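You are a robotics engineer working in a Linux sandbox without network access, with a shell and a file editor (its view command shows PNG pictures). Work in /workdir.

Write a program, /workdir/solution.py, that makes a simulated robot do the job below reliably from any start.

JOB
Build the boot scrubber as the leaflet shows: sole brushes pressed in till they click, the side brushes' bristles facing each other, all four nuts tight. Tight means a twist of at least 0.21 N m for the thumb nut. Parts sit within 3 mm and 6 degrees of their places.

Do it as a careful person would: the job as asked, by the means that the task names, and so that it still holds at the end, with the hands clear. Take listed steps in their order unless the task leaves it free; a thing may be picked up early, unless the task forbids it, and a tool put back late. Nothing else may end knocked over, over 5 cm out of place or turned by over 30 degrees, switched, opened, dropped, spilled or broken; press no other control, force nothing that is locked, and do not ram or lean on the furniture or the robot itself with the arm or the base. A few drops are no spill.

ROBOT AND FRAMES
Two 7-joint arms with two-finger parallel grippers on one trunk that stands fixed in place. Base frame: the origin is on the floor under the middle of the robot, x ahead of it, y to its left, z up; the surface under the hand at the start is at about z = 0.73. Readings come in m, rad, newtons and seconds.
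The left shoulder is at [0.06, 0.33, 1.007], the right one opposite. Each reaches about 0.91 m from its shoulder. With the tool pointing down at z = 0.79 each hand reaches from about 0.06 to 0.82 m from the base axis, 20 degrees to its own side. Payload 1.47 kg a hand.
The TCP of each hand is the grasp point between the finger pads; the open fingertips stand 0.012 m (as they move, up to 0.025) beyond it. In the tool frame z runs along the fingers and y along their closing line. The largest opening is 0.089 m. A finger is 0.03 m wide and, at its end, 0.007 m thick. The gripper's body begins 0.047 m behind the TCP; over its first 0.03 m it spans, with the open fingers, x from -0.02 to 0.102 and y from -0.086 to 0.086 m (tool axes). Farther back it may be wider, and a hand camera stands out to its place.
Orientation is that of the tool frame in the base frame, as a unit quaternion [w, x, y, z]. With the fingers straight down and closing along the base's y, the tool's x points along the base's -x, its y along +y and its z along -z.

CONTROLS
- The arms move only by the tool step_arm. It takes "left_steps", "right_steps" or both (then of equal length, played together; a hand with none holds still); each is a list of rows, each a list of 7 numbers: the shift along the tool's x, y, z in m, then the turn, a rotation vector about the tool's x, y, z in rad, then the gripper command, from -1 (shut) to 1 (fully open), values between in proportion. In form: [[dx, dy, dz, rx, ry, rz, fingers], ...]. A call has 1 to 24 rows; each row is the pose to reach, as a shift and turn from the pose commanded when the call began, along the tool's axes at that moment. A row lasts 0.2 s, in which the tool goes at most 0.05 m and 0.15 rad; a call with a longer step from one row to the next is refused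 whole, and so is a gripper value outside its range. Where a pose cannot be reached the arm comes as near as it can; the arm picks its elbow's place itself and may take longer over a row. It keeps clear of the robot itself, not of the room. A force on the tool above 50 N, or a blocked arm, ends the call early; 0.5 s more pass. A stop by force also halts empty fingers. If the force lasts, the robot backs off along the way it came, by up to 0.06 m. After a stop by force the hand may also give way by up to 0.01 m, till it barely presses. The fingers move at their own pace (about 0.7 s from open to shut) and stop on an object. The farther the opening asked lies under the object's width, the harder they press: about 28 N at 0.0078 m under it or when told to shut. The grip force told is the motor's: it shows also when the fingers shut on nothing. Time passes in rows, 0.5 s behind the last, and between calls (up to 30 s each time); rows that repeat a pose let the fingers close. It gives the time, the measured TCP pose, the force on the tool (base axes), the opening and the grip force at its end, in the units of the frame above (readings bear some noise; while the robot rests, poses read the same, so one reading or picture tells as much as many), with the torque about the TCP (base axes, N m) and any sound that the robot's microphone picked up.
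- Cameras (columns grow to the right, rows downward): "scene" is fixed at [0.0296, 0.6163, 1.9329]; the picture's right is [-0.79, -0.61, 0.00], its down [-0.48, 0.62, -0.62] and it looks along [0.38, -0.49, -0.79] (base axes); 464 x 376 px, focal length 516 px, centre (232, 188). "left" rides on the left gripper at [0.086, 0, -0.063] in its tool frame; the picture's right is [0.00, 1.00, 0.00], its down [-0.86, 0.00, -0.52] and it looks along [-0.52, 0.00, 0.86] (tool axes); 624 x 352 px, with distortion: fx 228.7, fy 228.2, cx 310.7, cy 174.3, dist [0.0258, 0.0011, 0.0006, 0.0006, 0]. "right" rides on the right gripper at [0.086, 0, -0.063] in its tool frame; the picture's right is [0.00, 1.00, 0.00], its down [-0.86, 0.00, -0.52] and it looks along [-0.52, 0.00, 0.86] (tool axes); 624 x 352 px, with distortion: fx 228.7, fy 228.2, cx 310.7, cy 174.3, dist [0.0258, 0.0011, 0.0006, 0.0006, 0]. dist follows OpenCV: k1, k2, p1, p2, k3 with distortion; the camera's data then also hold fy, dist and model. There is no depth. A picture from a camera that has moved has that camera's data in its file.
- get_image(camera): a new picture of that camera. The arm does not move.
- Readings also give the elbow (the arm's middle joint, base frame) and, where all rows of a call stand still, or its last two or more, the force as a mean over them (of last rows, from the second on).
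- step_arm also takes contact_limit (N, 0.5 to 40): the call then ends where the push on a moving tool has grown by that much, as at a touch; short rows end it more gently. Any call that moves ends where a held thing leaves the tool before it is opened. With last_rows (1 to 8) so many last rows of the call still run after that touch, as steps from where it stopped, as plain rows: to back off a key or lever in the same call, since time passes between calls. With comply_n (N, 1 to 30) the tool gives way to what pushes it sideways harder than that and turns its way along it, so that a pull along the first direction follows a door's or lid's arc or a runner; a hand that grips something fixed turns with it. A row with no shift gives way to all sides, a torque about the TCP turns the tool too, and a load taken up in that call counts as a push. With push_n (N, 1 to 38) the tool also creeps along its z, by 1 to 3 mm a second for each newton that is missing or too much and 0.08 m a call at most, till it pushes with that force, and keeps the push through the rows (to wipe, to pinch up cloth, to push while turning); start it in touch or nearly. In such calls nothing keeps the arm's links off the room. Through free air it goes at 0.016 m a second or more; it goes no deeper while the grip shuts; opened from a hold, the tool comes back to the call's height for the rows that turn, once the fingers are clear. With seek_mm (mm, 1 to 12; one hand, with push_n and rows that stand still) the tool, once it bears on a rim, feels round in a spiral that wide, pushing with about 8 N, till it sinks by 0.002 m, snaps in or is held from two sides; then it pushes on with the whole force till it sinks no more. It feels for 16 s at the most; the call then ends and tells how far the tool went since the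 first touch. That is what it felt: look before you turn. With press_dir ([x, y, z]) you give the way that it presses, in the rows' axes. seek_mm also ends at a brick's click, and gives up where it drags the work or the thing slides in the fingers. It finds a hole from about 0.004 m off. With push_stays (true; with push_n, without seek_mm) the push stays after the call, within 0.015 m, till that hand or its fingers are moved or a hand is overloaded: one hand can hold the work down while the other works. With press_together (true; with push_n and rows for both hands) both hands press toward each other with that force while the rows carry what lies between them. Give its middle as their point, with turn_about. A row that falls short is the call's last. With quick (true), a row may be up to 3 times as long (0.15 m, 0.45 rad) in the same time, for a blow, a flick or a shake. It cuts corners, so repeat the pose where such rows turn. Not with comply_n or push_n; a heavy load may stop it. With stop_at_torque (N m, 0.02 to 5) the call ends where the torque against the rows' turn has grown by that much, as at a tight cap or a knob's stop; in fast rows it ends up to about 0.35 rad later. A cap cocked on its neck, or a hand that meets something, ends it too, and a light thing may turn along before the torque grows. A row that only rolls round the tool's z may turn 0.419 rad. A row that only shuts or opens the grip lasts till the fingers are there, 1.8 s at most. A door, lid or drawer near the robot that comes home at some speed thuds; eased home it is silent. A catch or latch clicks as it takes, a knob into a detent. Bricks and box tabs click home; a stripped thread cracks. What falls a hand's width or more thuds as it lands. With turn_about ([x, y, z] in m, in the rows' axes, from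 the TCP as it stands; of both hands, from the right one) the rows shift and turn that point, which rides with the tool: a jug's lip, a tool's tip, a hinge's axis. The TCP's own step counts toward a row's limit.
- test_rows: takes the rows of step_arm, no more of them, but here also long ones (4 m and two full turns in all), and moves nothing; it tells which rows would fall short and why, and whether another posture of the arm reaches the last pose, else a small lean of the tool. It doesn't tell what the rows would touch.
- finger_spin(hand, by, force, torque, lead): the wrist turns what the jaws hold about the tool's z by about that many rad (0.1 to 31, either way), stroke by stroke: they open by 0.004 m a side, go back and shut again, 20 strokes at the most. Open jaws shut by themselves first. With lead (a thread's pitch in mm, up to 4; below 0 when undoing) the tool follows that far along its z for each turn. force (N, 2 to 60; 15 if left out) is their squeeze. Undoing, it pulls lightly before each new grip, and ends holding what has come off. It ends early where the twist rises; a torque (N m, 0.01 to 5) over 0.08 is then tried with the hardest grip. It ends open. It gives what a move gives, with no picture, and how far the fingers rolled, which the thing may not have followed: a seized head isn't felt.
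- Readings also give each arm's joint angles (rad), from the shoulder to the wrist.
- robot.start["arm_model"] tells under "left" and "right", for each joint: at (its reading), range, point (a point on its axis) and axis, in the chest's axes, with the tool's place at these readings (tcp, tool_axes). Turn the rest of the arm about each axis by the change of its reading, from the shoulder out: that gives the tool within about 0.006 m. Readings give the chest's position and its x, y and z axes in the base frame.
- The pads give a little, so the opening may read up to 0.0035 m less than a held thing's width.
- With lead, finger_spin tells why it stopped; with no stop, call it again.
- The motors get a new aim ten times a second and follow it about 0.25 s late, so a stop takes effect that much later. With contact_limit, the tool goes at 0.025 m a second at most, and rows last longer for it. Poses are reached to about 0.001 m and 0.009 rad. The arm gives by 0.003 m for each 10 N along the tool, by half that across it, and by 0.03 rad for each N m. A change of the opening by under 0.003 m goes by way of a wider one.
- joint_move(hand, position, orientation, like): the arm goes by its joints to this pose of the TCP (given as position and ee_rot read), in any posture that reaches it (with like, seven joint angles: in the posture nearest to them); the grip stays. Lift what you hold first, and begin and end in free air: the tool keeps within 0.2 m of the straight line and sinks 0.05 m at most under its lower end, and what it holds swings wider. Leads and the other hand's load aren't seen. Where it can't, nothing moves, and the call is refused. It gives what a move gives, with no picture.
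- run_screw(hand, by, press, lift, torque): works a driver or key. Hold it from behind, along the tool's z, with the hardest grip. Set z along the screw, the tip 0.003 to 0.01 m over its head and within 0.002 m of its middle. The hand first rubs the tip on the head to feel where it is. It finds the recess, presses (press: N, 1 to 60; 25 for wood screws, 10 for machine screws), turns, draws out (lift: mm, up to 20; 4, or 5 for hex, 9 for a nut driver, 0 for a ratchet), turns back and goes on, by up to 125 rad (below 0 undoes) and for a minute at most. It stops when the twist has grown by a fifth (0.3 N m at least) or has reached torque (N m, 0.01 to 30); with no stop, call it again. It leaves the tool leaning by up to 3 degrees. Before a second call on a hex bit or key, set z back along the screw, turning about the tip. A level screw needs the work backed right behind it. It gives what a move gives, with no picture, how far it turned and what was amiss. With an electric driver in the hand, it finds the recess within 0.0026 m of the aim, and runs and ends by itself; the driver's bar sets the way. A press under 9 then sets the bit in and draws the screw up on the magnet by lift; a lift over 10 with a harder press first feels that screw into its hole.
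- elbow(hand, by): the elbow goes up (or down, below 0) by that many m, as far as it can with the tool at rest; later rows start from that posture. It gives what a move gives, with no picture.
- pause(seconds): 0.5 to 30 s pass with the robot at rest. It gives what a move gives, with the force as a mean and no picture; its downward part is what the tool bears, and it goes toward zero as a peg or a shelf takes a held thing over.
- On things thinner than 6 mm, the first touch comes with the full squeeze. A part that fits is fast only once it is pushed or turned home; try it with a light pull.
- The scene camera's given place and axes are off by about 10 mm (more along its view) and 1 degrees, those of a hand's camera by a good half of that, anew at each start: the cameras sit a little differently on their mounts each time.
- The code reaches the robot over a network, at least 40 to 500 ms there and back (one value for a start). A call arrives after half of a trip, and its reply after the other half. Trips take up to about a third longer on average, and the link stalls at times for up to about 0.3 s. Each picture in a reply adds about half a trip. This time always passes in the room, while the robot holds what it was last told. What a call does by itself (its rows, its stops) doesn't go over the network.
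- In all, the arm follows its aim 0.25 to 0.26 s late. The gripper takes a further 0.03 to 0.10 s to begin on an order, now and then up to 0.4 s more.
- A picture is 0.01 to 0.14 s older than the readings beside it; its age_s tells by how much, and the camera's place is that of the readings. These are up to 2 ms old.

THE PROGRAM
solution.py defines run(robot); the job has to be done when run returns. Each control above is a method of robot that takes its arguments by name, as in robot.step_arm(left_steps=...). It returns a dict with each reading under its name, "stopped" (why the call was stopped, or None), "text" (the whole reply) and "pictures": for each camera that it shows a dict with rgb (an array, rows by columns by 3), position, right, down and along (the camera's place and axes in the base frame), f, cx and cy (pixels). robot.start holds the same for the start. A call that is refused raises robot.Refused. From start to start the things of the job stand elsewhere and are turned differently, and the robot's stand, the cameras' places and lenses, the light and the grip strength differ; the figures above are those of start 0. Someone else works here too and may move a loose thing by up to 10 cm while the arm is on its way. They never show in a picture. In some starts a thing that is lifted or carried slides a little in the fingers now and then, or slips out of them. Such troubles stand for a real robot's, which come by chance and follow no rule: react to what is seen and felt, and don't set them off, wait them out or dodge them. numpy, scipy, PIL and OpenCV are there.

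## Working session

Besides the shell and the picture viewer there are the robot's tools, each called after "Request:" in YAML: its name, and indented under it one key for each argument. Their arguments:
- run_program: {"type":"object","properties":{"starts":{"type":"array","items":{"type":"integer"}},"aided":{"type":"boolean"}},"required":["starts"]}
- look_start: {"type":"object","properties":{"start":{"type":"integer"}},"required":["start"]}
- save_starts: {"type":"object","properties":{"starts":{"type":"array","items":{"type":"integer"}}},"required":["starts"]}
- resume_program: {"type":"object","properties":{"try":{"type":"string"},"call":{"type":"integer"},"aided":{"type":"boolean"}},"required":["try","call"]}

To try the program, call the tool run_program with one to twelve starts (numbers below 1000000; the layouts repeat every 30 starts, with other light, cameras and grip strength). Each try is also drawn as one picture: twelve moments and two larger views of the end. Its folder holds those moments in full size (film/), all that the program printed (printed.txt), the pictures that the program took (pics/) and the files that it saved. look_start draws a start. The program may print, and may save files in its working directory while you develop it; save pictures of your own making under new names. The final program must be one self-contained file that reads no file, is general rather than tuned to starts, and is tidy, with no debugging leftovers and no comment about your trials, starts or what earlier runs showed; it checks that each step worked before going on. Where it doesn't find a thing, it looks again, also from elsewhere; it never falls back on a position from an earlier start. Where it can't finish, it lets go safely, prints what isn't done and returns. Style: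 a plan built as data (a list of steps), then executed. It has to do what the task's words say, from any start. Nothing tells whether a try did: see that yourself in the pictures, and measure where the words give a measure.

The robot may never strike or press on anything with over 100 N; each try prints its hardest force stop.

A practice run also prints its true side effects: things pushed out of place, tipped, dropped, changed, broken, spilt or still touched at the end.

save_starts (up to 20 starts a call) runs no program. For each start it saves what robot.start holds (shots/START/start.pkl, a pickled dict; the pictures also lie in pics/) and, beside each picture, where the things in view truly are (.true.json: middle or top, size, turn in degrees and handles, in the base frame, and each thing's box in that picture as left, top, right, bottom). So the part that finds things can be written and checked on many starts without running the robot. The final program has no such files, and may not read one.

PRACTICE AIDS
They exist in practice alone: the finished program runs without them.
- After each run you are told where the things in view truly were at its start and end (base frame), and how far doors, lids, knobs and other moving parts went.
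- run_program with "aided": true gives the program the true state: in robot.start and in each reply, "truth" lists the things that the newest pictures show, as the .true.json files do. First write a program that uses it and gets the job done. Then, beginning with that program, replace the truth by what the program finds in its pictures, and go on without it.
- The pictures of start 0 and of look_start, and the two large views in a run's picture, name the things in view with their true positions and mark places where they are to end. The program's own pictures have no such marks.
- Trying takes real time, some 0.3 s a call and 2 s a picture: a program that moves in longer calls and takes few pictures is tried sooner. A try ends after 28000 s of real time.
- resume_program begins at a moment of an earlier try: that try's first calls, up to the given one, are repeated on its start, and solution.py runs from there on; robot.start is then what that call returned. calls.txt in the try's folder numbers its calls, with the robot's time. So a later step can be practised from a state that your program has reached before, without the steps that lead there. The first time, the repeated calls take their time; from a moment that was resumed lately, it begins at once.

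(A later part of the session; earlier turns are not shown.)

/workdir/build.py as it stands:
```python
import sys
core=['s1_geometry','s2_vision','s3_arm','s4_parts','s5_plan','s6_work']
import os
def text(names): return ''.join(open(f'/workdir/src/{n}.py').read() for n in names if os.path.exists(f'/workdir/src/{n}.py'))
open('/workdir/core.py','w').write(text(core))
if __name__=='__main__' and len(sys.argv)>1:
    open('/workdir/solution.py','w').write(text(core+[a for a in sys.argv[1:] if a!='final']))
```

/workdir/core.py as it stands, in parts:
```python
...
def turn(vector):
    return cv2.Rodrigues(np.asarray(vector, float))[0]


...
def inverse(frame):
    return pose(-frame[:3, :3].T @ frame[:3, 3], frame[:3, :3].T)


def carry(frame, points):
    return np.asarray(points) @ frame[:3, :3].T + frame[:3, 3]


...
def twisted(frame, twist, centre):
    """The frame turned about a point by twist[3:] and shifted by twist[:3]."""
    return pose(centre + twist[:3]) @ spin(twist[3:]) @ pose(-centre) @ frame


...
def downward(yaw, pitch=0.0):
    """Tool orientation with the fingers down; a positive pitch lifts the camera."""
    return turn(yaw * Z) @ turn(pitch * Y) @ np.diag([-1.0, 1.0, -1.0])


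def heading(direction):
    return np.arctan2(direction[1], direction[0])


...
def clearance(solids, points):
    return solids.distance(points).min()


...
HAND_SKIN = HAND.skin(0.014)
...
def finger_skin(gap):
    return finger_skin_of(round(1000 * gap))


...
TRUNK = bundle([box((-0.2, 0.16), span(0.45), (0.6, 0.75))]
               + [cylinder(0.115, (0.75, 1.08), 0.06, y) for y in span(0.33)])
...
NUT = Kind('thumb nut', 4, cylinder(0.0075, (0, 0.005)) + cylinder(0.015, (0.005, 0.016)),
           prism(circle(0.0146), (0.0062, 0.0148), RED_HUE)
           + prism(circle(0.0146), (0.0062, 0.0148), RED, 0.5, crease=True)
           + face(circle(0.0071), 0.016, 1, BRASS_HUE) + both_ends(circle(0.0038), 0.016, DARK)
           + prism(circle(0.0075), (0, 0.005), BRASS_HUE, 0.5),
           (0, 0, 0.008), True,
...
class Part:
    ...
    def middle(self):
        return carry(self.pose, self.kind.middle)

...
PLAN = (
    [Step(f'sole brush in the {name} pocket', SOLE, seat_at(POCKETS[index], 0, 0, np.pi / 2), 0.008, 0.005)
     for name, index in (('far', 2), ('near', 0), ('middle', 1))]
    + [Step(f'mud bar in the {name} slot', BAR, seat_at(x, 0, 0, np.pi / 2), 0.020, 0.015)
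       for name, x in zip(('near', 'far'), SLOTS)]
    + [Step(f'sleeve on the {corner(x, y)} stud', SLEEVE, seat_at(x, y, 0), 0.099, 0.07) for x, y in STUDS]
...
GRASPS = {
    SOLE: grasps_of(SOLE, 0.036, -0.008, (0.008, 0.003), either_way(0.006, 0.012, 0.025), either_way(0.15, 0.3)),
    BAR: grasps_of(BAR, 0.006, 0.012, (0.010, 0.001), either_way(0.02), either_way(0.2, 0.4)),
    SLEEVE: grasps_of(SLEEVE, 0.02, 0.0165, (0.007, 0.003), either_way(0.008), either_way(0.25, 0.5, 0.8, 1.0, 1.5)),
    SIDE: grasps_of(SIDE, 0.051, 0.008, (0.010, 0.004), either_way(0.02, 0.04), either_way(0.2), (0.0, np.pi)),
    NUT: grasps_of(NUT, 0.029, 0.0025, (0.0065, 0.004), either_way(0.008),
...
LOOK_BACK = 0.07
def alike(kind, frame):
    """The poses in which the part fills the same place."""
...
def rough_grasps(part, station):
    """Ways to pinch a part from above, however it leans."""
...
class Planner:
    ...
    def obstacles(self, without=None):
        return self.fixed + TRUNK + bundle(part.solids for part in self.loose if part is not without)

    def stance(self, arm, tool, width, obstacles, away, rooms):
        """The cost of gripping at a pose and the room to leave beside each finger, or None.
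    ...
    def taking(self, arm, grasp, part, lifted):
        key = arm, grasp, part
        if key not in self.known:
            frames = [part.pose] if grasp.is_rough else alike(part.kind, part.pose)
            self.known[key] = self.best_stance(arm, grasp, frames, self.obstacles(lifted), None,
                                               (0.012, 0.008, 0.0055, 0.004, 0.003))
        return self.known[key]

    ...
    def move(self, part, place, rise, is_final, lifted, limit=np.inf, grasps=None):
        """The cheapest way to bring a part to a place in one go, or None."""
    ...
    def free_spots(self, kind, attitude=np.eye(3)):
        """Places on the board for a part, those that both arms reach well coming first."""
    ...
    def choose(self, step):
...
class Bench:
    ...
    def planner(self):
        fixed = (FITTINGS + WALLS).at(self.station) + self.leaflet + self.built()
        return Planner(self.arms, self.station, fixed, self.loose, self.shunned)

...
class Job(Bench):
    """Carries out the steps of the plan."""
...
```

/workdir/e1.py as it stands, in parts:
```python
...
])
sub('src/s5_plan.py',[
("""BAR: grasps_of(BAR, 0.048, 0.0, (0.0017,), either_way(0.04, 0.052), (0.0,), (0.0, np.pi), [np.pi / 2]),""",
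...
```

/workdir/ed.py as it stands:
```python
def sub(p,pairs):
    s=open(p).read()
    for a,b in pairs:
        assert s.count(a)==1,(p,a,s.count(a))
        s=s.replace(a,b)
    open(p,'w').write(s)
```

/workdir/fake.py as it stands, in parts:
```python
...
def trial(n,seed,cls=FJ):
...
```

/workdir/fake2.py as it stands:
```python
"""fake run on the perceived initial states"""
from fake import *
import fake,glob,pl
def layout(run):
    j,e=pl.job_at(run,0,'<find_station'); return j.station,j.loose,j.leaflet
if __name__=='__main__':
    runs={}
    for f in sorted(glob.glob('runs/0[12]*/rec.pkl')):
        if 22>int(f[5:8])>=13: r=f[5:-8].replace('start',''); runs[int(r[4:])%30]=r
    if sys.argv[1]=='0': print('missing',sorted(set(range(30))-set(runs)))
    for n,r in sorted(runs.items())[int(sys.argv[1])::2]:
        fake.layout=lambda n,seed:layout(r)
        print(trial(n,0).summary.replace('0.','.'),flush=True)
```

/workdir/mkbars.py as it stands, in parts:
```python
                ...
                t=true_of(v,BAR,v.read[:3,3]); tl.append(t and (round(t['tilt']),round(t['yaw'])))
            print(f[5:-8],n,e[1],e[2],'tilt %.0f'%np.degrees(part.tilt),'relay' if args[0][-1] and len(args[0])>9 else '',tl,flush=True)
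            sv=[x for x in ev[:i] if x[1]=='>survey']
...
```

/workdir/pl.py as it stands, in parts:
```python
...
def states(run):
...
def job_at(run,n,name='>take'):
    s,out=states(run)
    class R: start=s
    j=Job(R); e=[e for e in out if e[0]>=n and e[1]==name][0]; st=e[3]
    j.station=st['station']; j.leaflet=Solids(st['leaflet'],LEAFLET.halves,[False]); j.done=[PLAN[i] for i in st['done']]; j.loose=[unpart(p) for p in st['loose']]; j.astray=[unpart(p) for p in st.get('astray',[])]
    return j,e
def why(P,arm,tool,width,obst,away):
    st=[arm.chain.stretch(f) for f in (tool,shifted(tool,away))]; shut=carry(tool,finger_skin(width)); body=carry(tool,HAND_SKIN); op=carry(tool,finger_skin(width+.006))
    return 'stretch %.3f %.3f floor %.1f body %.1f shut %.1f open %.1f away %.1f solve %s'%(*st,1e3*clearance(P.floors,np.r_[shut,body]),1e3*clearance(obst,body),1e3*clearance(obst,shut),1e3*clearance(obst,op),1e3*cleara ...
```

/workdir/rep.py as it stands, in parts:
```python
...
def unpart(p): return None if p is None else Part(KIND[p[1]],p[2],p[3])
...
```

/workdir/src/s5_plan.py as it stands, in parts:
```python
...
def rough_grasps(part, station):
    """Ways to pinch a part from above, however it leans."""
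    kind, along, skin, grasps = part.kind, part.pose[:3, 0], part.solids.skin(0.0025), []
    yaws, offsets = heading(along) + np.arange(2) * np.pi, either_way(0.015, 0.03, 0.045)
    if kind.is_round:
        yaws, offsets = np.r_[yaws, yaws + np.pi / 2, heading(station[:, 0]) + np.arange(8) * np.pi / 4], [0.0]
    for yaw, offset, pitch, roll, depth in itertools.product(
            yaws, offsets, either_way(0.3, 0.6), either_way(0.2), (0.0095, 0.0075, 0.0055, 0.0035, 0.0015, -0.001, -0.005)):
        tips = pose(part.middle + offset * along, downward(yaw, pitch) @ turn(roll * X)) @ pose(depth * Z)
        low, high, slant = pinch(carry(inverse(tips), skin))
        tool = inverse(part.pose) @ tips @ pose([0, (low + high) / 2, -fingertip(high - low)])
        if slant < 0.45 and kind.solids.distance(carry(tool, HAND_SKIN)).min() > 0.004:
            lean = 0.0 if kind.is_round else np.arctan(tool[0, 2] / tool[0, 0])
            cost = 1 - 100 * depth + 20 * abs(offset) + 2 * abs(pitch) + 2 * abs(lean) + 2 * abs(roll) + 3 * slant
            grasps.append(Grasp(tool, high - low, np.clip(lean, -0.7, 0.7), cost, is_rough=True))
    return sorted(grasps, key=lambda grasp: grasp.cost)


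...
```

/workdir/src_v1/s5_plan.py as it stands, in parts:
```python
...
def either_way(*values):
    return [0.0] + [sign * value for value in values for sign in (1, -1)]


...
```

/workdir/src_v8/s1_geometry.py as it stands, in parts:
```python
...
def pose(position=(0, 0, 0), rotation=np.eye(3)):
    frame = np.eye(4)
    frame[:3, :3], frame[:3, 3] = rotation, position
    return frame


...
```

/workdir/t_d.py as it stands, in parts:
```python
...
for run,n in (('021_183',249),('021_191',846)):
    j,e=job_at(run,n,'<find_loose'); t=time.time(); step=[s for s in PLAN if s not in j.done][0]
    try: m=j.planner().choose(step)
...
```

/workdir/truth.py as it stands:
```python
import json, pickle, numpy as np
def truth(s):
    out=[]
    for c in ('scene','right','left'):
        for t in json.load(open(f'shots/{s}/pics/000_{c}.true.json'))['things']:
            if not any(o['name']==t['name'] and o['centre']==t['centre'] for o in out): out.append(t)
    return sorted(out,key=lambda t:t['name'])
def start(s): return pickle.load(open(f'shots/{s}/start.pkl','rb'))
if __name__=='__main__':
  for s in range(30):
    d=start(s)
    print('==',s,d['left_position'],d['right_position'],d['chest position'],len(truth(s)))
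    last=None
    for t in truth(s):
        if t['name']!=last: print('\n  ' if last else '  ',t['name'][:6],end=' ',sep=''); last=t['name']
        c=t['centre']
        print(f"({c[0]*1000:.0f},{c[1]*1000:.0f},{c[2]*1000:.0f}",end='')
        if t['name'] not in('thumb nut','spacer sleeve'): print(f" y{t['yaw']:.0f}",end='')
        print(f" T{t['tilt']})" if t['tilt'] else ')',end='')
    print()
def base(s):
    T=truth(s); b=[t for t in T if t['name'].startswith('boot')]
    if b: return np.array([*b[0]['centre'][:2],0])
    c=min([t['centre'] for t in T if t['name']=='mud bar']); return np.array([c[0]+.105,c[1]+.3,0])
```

```bash
cd /workdir; export OMP_NUM_THREADS=1 OPENBLAS_NUM_THREADS=1; ls -d runs/0[12]*start* | awk -F start '{ if ($2%30==23) print }'; cat pl.py; cat f1.txt | tail -4 | cut -c1-200
```

```text
runs/010_start23
runs/011_start23
runs/013_start23
runs/021_start203
"""planner states from records"""
from rep import *
import sys,os
def states(run):
    f=f'states/{run}.pkl'
    if not os.path.exists(f):
        os.makedirs('states',exist_ok=True)
        log=pickle.load(open(f'runs/{run.replace("_","_start")}/rec.pkl','rb')); n=0; out=[]; truth=None
        for name,kw,rep,t in log:
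            if name=='note': out.append((n,kw[0],kw[1],kw[2]))
            elif name!='start': n+=1
        s=dict(log[0][2]); s['pictures']={}; pickle.dump((s,out),open(f,'wb'))
    return pickle.load(open(f,'rb'))
def job_at(run,n,name='>take'):
    s,out=states(run)
    class R: start=s
    j=Job(R); e=[e for e in out if e[0]>=n and e[1]==name][0]; st=e[3]
    j.station=st['station']; j.leaflet=Solids(st['leaflet'],LEAFLET.halves,[False]); j.done=[PLAN[i] for i in st['done']]; j.loose=[unpart(p) for p in st['loose']]; j.astray=[unpart(p) for p in st.get('astray',[])]
    return j,e
def why(P,arm,tool,width,obst,away):
    st=[arm.chain.stretch(f) for f in (tool,shifted(tool,away))]; shut=carry(tool,finger_skin(width)); body=carry(tool,HAND_SKIN); op=carry(tool,finger_skin(width+.006))
    return 'stretch %.3f %.3f floor %.1f body %.1f shut %.1f open %.1f away %.1f solve %s'%(*st,1e3*clearance(P.floors,np.r_[shut,body]),1e3*clearance(obst,body),1e3*clearance(obst,shut),1e3*clearance(obst,op),1e3*clearance(obst,body+away),[arm.chain.solve(f,.12) is not None for f in (tool,shifted(tool,away))])
23/0 soL.6 soL.6 soL1.9>soL.2 muR.2 muR.5 slL.5 slL.5 slR.5 slL.5 siR.2 siR.4 thL.0 thR.1 thR.3 FAIL(no hand can get at a thumb nut)  sw51 el10 21s
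25/0 soL.8 soL.6 soL.1 muR.2 muR1.4 slL.8 slL.5 slR.8 slL.7 siR1.2 siR.2 thL.5 thR.0 thR.5>thR.2 thR1.2>thL.1  sw55 el15 20s
27/0 soL.6 soL.6 soL.1 muR.2 muR.2 slL.5 slL.5 slL.5 slL.5 siR.2 siR.3 thL.0 thL1.0>thL.0 thR.5>thL.0 thL2.7>thL.0  sw55 el16 24s
29/0 soL.6 soL.6 soL.1 muR.2 muR.2 slL.5 slL.5 slL.8 slL1.2 siR.2 siR.2 thL.0 thL.0 thR1.5>thR.0 thL3.0>thL.0  sw53 el17 25s
```

```bash
cd /workdir; export OMP_NUM_THREADS=1 OPENBLAS_NUM_THREADS=1; cat > t.py <<'EOF'
from pl import *
for run in ('021_203','013_23'):
    j,e=job_at(run,0,'<find_station')
    print(run,'station',j.station[:3,3].round(3))
    for p in j.loose:
        if p.kind is NUT: print(' nut',p.middle.round(4),'tilt %.0f'%np.degrees(p.tilt),round(p.score,2),carry(inverse(j.station),p.middle).round(3))
    s,out=states(run)
    for n,name,a,st in out:
        if name in('>take','<find_loose') and len(st['done'])>=14:
            print(n,name,str(a)[:60].replace('\n',''),[(unpart(p).middle.round(4).tolist(),round(np.degrees(unpart(p).tilt))) for p in st['loose']])
EOF
python t.py; cat runs/021_start203/printed.txt | tail -20
```

```text
021_203 station [ 0.515 -0.005 -0.   ]
 nut [ 0.3772 -0.2018  0.75  ] tilt 0 0.89 [-0.138 -0.197  0.75 ]
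 nut [ 0.3284 -0.2748  0.75  ] tilt 0 0.86 [-0.187 -0.27   0.75 ]
 nut [ 0.2889 -0.3874  0.7403] tilt 23 0.76 [-0.227 -0.382  0.74 ]
 nut [0.2894 0.0984 0.7405] tilt 23 0.75 [-0.226  0.103  0.74 ]
854 >take [('move', 'right', ('part', 'thumb nut', array([[-0.9209, -0 [([0.2888, -0.3872, 0.7399], 22)]
904 <find_loose None [([0.3394, 0.1149, 0.75], 0)]
904 >take [('move', 'left', ('part', 'thumb nut', array([[ 1.    ,  0. [([0.3394, 0.1149, 0.75], 0)]
013_23 station [ 0.515 -0.005  0.   ]
 nut [ 0.377  -0.2019  0.75  ] tilt 0 0.89 [-0.138 -0.197  0.75 ]
 nut [ 0.3281 -0.2749  0.75  ] tilt 0 0.89 [-0.187 -0.27   0.75 ]
 nut [ 0.2887 -0.3873  0.7404] tilt 22 0.78 [-0.227 -0.382  0.74 ]
 nut [0.2892 0.0982 0.7404] tilt 23 0.76 [-0.226  0.103  0.74 ]
562 >take [('move', 'right', ('part', 'thumb nut', array([[-0.929 , -0 [([0.2886, -0.3869, 0.7409], 22)]
603 <find_loose None [([0.3392, 0.1159, 0.75], 0)]
603 >take [('move', 'left', ('part', 'thumb nut', array([[ 1.    , -0. [([0.3392, 0.1159, 0.75], 0)]
drop sole brush call 76
Setback with the sole brush in the near pocket: dropped.
drop mud bar call 248
Setback with the mud bar in the near slot: dropped.
drop sleeve call 372
Setback with the sleeve on the near left stud: dropped.
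Setback with the sleeve on the near right stud: the part slipped from the left hand.
drop side brush call 526
Setback with the left side brush on its studs: dropped.
Setback with the thumb nut tight on the far left stud: the part slipped from the left hand.
drop thumb nut call 682
Setback with the thumb nut tight on the near left stud: dropped.
done 15
clock 2120.1 wall 1712
```

```bash
cd /workdir; export OMP_NUM_THREADS=1 OPENBLAS_NUM_THREADS=1; cat > t.py <<'EOF'
from pl import *
import time
for run,n in (('021_203',854),('013_23',562)):
    j0,e=job_at(run,0,'<find_station')
    j,e=job_at(run,n,'>take')
    print(run,str(e[2])[-900:].replace('\n','').replace('  ',''))
    nuts=[p for p in j0.loose if p.kind is NUT and p.tilt>.2]+j.loose
    for p in nuts:
        j.loose=[p]; t=time.time()
        try:
            m=j.planner().choose(PLAN[14]); print(p.middle.round(4),type(m).__name__,m.arm.name,*((round(m.cost,2),m.grasp.pitch,m.grasp.is_rough,m.is_final,round(m.opening,4)) if isinstance(m,Move) else ()),round(time.time()-t))
        except Setback as s: print(p.middle.round(4),s,round(time.time()-t))
EOF
python t.py
```

```text
021_203 [('move', 'right', ('part', 'thumb nut', array([[-0.9209, -0.1203, -0.3708,0.2917], [ 0.1116, -0.9927,0.045 , -0.3876], [-0.3735, -0.,0.9276,0.7324], [ 0.,0.,0.,1.]]), 0.7911119836933967), array([[-0.9209, -0.1203, -0.3708,0.2917], [ 0.1116, -0.9927,0.045 , -0.3876], [-0.3735, -0.,0.9276,0.7324], [ 0.,0.,0.,1.]]), array([[-0.8253,0.,0.5646, -0.005 ], [ 0.,1.,0.,0.], [-0.5646,0., -0.8253,0.032 ], [ 0.,0.,0.,1.]]), 0.053000000000000005, array([[ 0.8668,0.4986, -0.,0.3391], [-0.4986,0.8668, -0.,0.1152], [ 0.,0.,1.,0.742 ], [ 0.,0.,0.,1.]]), False, np.float64(2.339116905227501), None)]
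[ 0.2889 -0.3874  0.7403] Move right 2.45 -0.6 False False 0.045 0
[0.2894 0.0984 0.7405] Move right 0.27 0.0 False True 0.053 0
[ 0.2888 -0.3872  0.7399] Move right 2.34 -0.6 False False 0.053 0
013_23 [('move', 'right', ('part', 'thumb nut', array([[-0.929 , -0.0508, -0.3666,0.2915], [ 0.0472, -0.9987,0.0186, -0.3871], [-0.367 ,0.,0.9302,0.7334], [ 0.,0.,0.,1.]]), 0.8773481995133098), array([[-0.929 , -0.0508, -0.3666,0.2915], [ 0.0472, -0.9987,0.0186, -0.3871], [-0.367 ,0.,0.9302,0.7334], [ 0.,0.,0.,1.]]), array([[-0.8253,0.,0.5646, -0.005 ], [ 0.,1.,0.,0.], [-0.5646,0., -0.8253,0.032 ], [ 0.,0.,0.,1.]]), 0.045, array([[ 0.8665,0.4993,0.,0.339 ], [-0.4993,0.8665,0.,0.1164], [-0., -0.,1.,0.742 ], [ 0.,0.,0.,1.]]), False, np.float64(2.3265622503228696), None)]
[ 0.2887 -0.3873  0.7404] Move right 2.33 -0.6 False False 0.045 0
[0.2892 0.0982 0.7404] Move right 0.74 0.0 False False 0.053 0
[ 0.2886 -0.3869  0.7409] Move right 2.33 -0.6 False False 0.045 0
```

```bash
cd /workdir; export OMP_NUM_THREADS=1 OPENBLAS_NUM_THREADS=1; cat > t.py <<'EOF'
from fake2 import *
import fake, pl
fake.layout=lambda n,seed:layout('021_203')
j=trial(23,0); print(j.summary)
P=j.planner(); p=j.loose[0]; print(len(j.loose),p.middle,np.degrees(p.tilt),len(j.shunned))
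for g in GRASPS[NUT]:
    for a in j.arms:
        r=P.taking(a,g,p,p)
        if r: print(a.name,g.pitch,round(g.cost,2),round(r[0],2),r[1])
sp=P.free_spots(NUT); print(len(sp))
for s in sp[:6]:
    m=P.move(p,s,0.,False,p); print(s.middle.round(3),m and m.cost)
EOF
python t.py
```

```text
23/0 soL0.6 soL0.6 soL1.9>soL0.2 muR0.2 muR0.5 slL0.5 slL0.5 slR0.5 slL0.5 siR0.2 siR0.4 thL0.0 thR0.1 thR0.3 FAIL(no hand can get at a thumb nut)  sw51 el10 23s
1 [ 0.2889 -0.3874  0.7403] 22.626910818262335 0
30
[0.339 0.115 0.75 ] None
[ 0.339 -0.005  0.75 ] None
[ 0.339 -0.125  0.75 ] None
[0.339 0.025 0.75 ] None
[ 0.339 -0.035  0.75 ] None
[ 0.339 -0.155  0.75 ] None
```

```bash
cd /workdir; export OMP_NUM_THREADS=1 OPENBLAS_NUM_THREADS=1; cat >> t.py <<'EOF'
a=j.arms[1]; print(a.chain.shoulder)
for run in ('021_203','013_23'):
    j2,e=pl.job_at(run,0,'<find_station'); print(run,j2.arms[1].chain.shoulder)
for g in GRASPS[NUT]:
    if g.pitch in(-.6,-.8) and g.cost<1.7:
        for f in alike(NUT,p.pose)[:2]+alike(NUT,p.pose)[-1:]:
            tool=f@g.tool; print(g.pitch,round(tool[2,2],2),pl.why(P,a,tool,g.width,P.obstacles(p),-LOOK_BACK*tool[:3,2]))
EOF
python t.py | tail -n +10; sed -n 1,39p fake.py | cut -c1-200 | grep -n -i "start"
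```

```text
[ 0.0601 -0.3301  1.0071]
021_203 [ 0.0601 -0.3299  1.0071]
013_23 [ 0.0601 -0.3301  1.0071]
-0.6 -0.98 stretch 0.215 0.242 floor -4.6 body 44.7 shut 14.8 open 11.9 away 96.3 solve [True, True]
-0.6 -0.95 stretch 0.202 0.226 floor -6.0 body 41.0 shut 20.4 open 17.5 away 84.8 solve [True, True]
-0.6 -0.95 stretch 0.210 0.237 floor -6.0 body 27.1 shut 16.7 open 16.8 away 13.7 solve [True, True]
-0.6 -0.98 stretch 0.215 0.243 floor -5.5 body 47.1 shut 14.8 open 11.9 away 96.8 solve [True, True]
-0.6 -0.95 stretch 0.202 0.228 floor -4.3 body 43.2 shut 20.9 open 18.0 away 85.2 solve [True, True]
-0.6 -0.95 stretch 0.211 0.238 floor -4.3 body 26.4 shut 16.5 open 16.5 away 13.1 solve [True, True]
4:from truth import truth,base,start
19:        s.start=start(n); s.rep=dict(s.start,text='',stopped=None); s.notes=[]; s.track=[]; s.swings=0
```

```bash
cd /workdir; export OMP_NUM_THREADS=1 OPENBLAS_NUM_THREADS=1; cat > t.py <<'EOF'
from pl import *
from truth import start
j0,e=job_at('021_203',0,'<find_station')
j,e=job_at('021_203',854,'>take')
p=[p for p in j0.loose if p.kind is NUT and p.tilt>.2][0]
class R: pass
R.start=start(23); k=Job(R); k.station,k.leaflet,k.done=j.station,j.leaflet,j.done
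for job in (j,k):
    job.loose=[p]; P=job.planner(); a=job.arms[1]; print('---')
    for g in GRASPS[NUT]+rough_grasps(p,j.station)[:40]:
        for f in ([p.pose] if g.is_rough else alike(NUT,p.pose)):
            tool=f@g.tool
            if clearance(P.floors,np.r_[carry(tool,finger_skin(g.width)),carry(tool,HAND_SKIN)])>0.0012 and tool[2,2]<-.45 and clearance(TRUNK,carry(tool,HAND_SKIN))>0.002:
                print('R' if g.is_rough else ' ',round(g.pitch,2),round(g.cost,2),round(tool[2,2],2),why(P,a,tool,g.width,P.obstacles(p),-LOOK_BACK*tool[:3,2]),P.stance(a,tool,g.width,P.obstacles(p),-LOOK_BACK*tool[:3,2],(0.012, 0.008, 0.0055, 0.004, 0.003)) is not None)
EOF
python t.py | cut -c1-150 | awk '/---/{c=0} c++<22'
```

```text
---
  0.6 1.93 -0.98 stretch 0.208 0.236 floor 1.3 body 24.2 shut 17.7 open 15.2 away 38.5 solve [False, False] False
  -0.6 2.03 -0.98 stretch 0.208 0.236 floor 1.3 body 48.8 shut 17.7 open 15.2 away 89.0 solve [True, True] True
---
  0.6 1.93 -0.98 stretch 0.208 0.236 floor 1.3 body 24.2 shut 17.7 open 15.2 away 38.5 solve [False, False] False
  -0.6 2.03 -0.98 stretch 0.208 0.236 floor 1.3 body 48.8 shut 17.7 open 15.2 away 89.0 solve [True, True] True
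```

```bash
cd /workdir; export OMP_NUM_THREADS=1 OPENBLAS_NUM_THREADS=1; grep -n -E "^(BOARD_SPAN|FLOORS|TRUNK|WALLS|PLATE_SPAN|HAND |HAND_SKIN)" -A2 src/s1_geometry.py src/s3_arm.py | cut -c1-200; grep -n "def fingers" -B2 -A22 src/s1_geometry.py; grep -n "^NUT" -A6 src/s1_geometry.py; cat > t.py <<'EOF'
from pl import *
j,e=job_at('021_203',0,'<find_station')
p=[p for p in j.loose if p.kind is NUT and p.tilt>.2][0]
j.loose=[p]; j.done=PLAN[:14]; P=j.planner(); a=j.arms[1]
print((inverse(j.station)@p.pose).round(3))
R=rough_grasps(p,j.station); print(len(R))
R.sort(key=lambda g:-clearance(P.floors,carry(p.pose@g.tool,finger_skin(g.width))))
for g in R[:12]:
    tool=p.pose@g.tool
    print(round(g.width,3),round(g.cost,2),tool[:3,1].round(2),tool[:3,2].round(2),why(P,a,tool,g.width,P.obstacles(p),-LOOK_BACK*tool[:3,2]))
EOF
python t.py | cut -c1-190
```

```text
src/s1_geometry.py:257:HAND = bundle([
src/s1_geometry.py-258-    box(span(0.028), span(0.053), (-0.078, -0.047)), box(span(0.037), span(0.054), (-0.16, -0.078)),
src/s1_geometry.py-259-    box((-0.058, -0.03), span(0.015), (-0.125, -0.077)), cylinder(0.05, (-0.29, -0.16)),
--
src/s1_geometry.py:262:HAND_SKIN = HAND.skin(0.014)
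src/s1_geometry.py-263-
src/s1_geometry.py-264-
--
src/s1_geometry.py:299:BOARD_SPAN = (-0.215, 0.145), span(0.44)
src/s1_geometry.py:300:PLATE_SPAN = span(0.135), span(0.12)
src/s1_geometry.py-301-POCKETS = (-0.062, 0.0, 0.062)
src/s1_geometry.py-302-SLOTS = (-0.12, 0.12)
--
src/s1_geometry.py:321:FLOORS = bundle([box((-0.25, 0.6), (-0.62, 0.8), (TABLE - 0.04, TABLE)),
src/s1_geometry.py-322-                 box(*BOARD_SPAN, (TABLE, BOARD)), box(*PLATE_SPAN, (BOARD, PLATE))])
src/s1_geometry.py-323-FITTINGS = bundle(
--
src/s1_geometry.py:329:WALLS = bundle([box((-0.8, 0.8), (-0.9, -0.605), (TABLE, 1.8)), box(span(0.35), (-0.62, -0.55), (0.995, 1.065)),
src/s1_geometry.py-330-                box((0.56, 0.8), span(0.9), (TABLE, 1.8))])
src/s1_geometry.py-331-LEAFLET_WIDTH, LEAFLET_LEAN = 0.424, 0.48
--
src/s1_geometry.py:333:TRUNK = bundle([box((-0.2, 0.16), span(0.45), (0.6, 0.75))]
src/s1_geometry.py-334-               + [cylinder(0.115, (0.75, 1.08), 0.06, y) for y in span(0.33)])
src/s1_geometry.py-335-
268-
269-
270:def fingers(gap):
271-    half, tip = gap / 2, fingertip(gap)
272-    knee = [0, np.interp(half, [0, 0.018, 0.0445], [0.047, 0.063, 0.080]),
273-            np.interp(half, [0, 0.018, 0.0445], [-0.041, -0.048, -0.060])]
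274-    finger = bundle([
275-        box(span(0.016), (half, half + 0.007), (tip - 0.009, tip)),
276-        box(span(0.016), (half, half + 0.0135), (tip - 0.042, tip - 0.008)),
277-        beam([0, half + 0.008, tip - 0.042], [0, 0.02 + 0.35 * (half - 0.008), -0.05], X, 0.028, 0.013),
278-        beam([0, half + 0.009, tip - 0.048], knee, X, 0.014, 0.014),
279-        beam(knee, [0, 0.05, -0.085], X, 0.014, 0.016)])
280-    return finger + finger.at(spin(np.pi * Z))
281-
282-
283-@functools.cache
284-def finger_skin_of(millimetres):
285-    return fingers(millimetres / 1000).skin(0.0065)
286-
287-
288-def finger_skin(gap):
289-    return finger_skin_of(round(1000 * gap))
290-
291-
292-# ------------------------------------------------------------------------------ the station
389:NUT = Kind('thumb nut', 4, cylinder(0.0075, (0, 0.005)) + cylinder(0.015, (0.005, 0.016)),
390-           prism(circle(0.0146), (0.0062, 0.0148), RED_HUE)
391-           + prism(circle(0.0146), (0.0062, 0.0148), RED, 0.5, crease=True)
392-           + face(circle(0.0071), 0.016, 1, BRASS_HUE) + both_ends(circle(0.0038), 0.016, DARK)
393-           + prism(circle(0.0075), (0, 0.005), BRASS_HUE, 0.5),
394-           (0, 0, 0.008), True,
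395-           lying_edges=prism(circle(0.014), (0.005, 0.016), RED_HUE) + face(circle(0.0071), 0.016, 1, BRASS_HUE)
[[-0.908 -0.179 -0.379 -0.224]
 [ 0.165 -0.984  0.069 -0.383]
 [-0.385  0.     0.923  0.733]
 [ 0.     0.     0.     1.   ]]
1176
0.03 2.28 [-0.  1. -0.] [ 0.3   0.   -0.96] stretch 0.088 0.079 floor 7.2 body -17.5 shut 17.6 open 14.7 away -35.6 solve [False, False]
0.03 2.28 [ 0. -1.  0.] [ 0.3   0.   -0.96] stretch 0.088 0.079 floor 7.2 body -17.0 shut 17.6 open 14.7 away -21.9 solve [False, False]
0.03 2.56 [-0.65 -0.74 -0.19] [ 0.35 -0.06 -0.94] stretch 0.076 0.053 floor 6.4 body -37.8 shut 25.4 open 25.4 away -41.2 solve [False, False]
0.03 2.56 [0.65 0.74 0.19] [ 0.35 -0.06 -0.94] stretch 0.076 0.053 floor 6.4 body -37.8 shut 25.4 open 25.4 away -41.2 solve [False, False]
0.03 2.98 [-0.65  0.73 -0.19] [ 0.35  0.06 -0.94] stretch 0.084 0.072 floor 6.4 body -22.2 shut 16.3 open 13.5 away -26.7 solve [False, False]
0.03 2.98 [ 0.65 -0.73  0.19] [ 0.35  0.06 -0.94] stretch 0.084 0.072 floor 6.4 body -22.2 shut 16.3 open 13.5 away -26.7 solve [False, False]
0.03 2.0 [0.69 0.69 0.2 ] [ 0.14  0.14 -0.98] stretch 0.137 0.150 floor 6.2 body 8.2 shut 24.5 open 24.5 away -0.7 solve [False, False]
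0.03 2.0 [-0.69 -0.69 -0.2 ] [ 0.14  0.14 -0.98] stretch 0.137 0.150 floor 6.2 body 45.6 shut 24.5 open 24.5 away 42.1 solve [False, False]
0.03 2.4 [-0.69  0.69 -0.2 ] [ 0.14 -0.14 -0.98] stretch 0.115 0.121 floor 6.0 body 19.4 shut 18.0 open 15.8 away 13.5 solve [False, False]
0.03 2.4 [ 0.69 -0.69  0.2 ] [ 0.14 -0.14 -0.98] stretch 0.115 0.121 floor 6.0 body 19.4 shut 18.0 open 15.8 away 13.5 solve [False, False]
0.03 2.1 [-0.18 -0.98  0.  ] [ 0.29 -0.05 -0.96] stretch 0.085 0.074 floor 5.9 body -20.5 shut 16.5 open 14.2 away -25.7 solve [False, False]
0.03 2.1 [ 0.18  0.98 -0.  ] [ 0.29 -0.05 -0.96] stretch 0.085 0.074 floor 5.9 body -20.5 shut 16.5 open 14.2 away -41.1 solve [False, False]
```

```bash
cd /workdir; export OMP_NUM_THREADS=1 OPENBLAS_NUM_THREADS=1; cat > e.py <<'EOF'
from ed import sub
sub('src/s5_plan.py', [
("""        yaws, offsets = np.r_[yaws, yaws + np.pi / 2, heading(station[:, 0]) + np.arange(8) * np.pi / 4], [0.0]
""","""        yaws, offsets = np.r_[yaws, yaws + np.pi / 2, heading(station[:, 0]) + np.arange(8) * np.pi / 4], either_way(0.008)
"""),
("""        tips = pose(part.middle + offset * along, downward(yaw, pitch) @ turn(roll * X)) @ pose(depth * Z)
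""","""        aside = offset * (turn(yaw * Z)[:, 0] if kind.is_round else along)
        tips = pose(part.middle + aside, downward(yaw, pitch) @ turn(roll * X)) @ pose(depth * Z)
"""),
("""            cost = 1 - 100 * depth + 20 * abs(offset) + 2 * abs(pitch) + 2 * abs(lean) + 2 * abs(roll) + 3 * slant
""","""            cost = (1 - 100 * depth + (60 if kind.is_round else 20) * abs(offset)
                    + 2 * (abs(pitch) + abs(lean) + abs(roll)) + 3 * slant)
"""),
])
EOF
python e.py; cat > t.py <<'EOF'
from pl import *
import time
j,e=job_at('021_203',0,'<find_station')
p=[p for p in j.loose if p.kind is NUT and p.tilt>.2][0]; j.done=PLAN[:14]
rng=np.random.default_rng(0)
for k in range(8):
    q=Part(NUT,twisted(p.pose,min(k,1)*rng.normal(0,[.0005,.0005,.0005,.03,.03,.1]),p.middle),1.); j.loose=[q]; t=time.time()
    try:
        m=j.planner().choose(PLAN[14]); print(q.middle.round(4),type(m).__name__,m.arm.name,*((round(m.cost,2),m.grasp.pitch,m.grasp.is_rough,m.is_final,round(m.opening,4)) if isinstance(m,Move) else ()),round(time.time()-t))
    except Setback as s: print(q.middle.round(4),s,round(time.time()-t))
EOF
python t.py
```

```text
[ 0.2889 -0.3874  0.7403] Move right 1.97 0.0 True False 0.0467 2
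[ 0.2895 -0.3869  0.74  ] Move right 2.05 0.0 True False 0.047 2
[ 0.2877 -0.3875  0.7397] Move right 2.49 -0.6 False False 0.053 0
[ 0.2891 -0.3868  0.7403] Move right 2.41 -0.6 False False 0.045 0
[ 0.2893 -0.3873  0.74  ] Move right 2.04 0.0 True False 0.0468 2
[ 0.2884 -0.3875  0.7403] Move right 2.34 -0.6 False False 0.045 0
[ 0.2885 -0.3874  0.7407] Move right 2.34 0.6 False False 0.045 0
[ 0.2895 -0.387   0.7405] Move right 2.3 -0.6 False False 0.045 0
```

```bash
cd /workdir; export OMP_NUM_THREADS=1 OPENBLAS_NUM_THREADS=1; cat > fake3.py <<'EOF'
"""fake run on jittered perceived states"""
from fake2 import *
runs={}
for f in sorted(glob.glob('runs/0[12]*/rec.pkl')):
    if 22>int(f[5:8])>=13: r=f[5:-8].replace('start',''); runs[int(r[4:])%30]=r
def jit(r,seed):
    S,loose,L=layout(r); rng=np.random.default_rng(seed)
    out=[Part(p.kind,twisted(p.pose,rng.normal(0,[.0006,.0006,.0004,.03,.03,.05] if .1<p.tilt<3 else [.0006,.0006,0,0,0,.008]),p.middle),1.) for p in loose]
    return twisted(S,rng.normal(0,[.0003,.0003,0,0,0,.001]),S[:3,3]),out,L
for seed in (1,2,3,4):
    for n,r in sorted(runs.items())[int(sys.argv[1])::2]:
        fake.layout=lambda n,seed:jit(r,seed)
        print(trial(n,seed).summary.replace('0.','.'),flush=True)
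EOF
python build.py dev_rec; (nice timeout 2400 python fake3.py 0 > f0.txt 2>&1 &) ; sleep 6; (nice timeout 2400 python fake3.py 1 > f1.txt 2>&1 &); sleep 3
```

```text
(no output)
```

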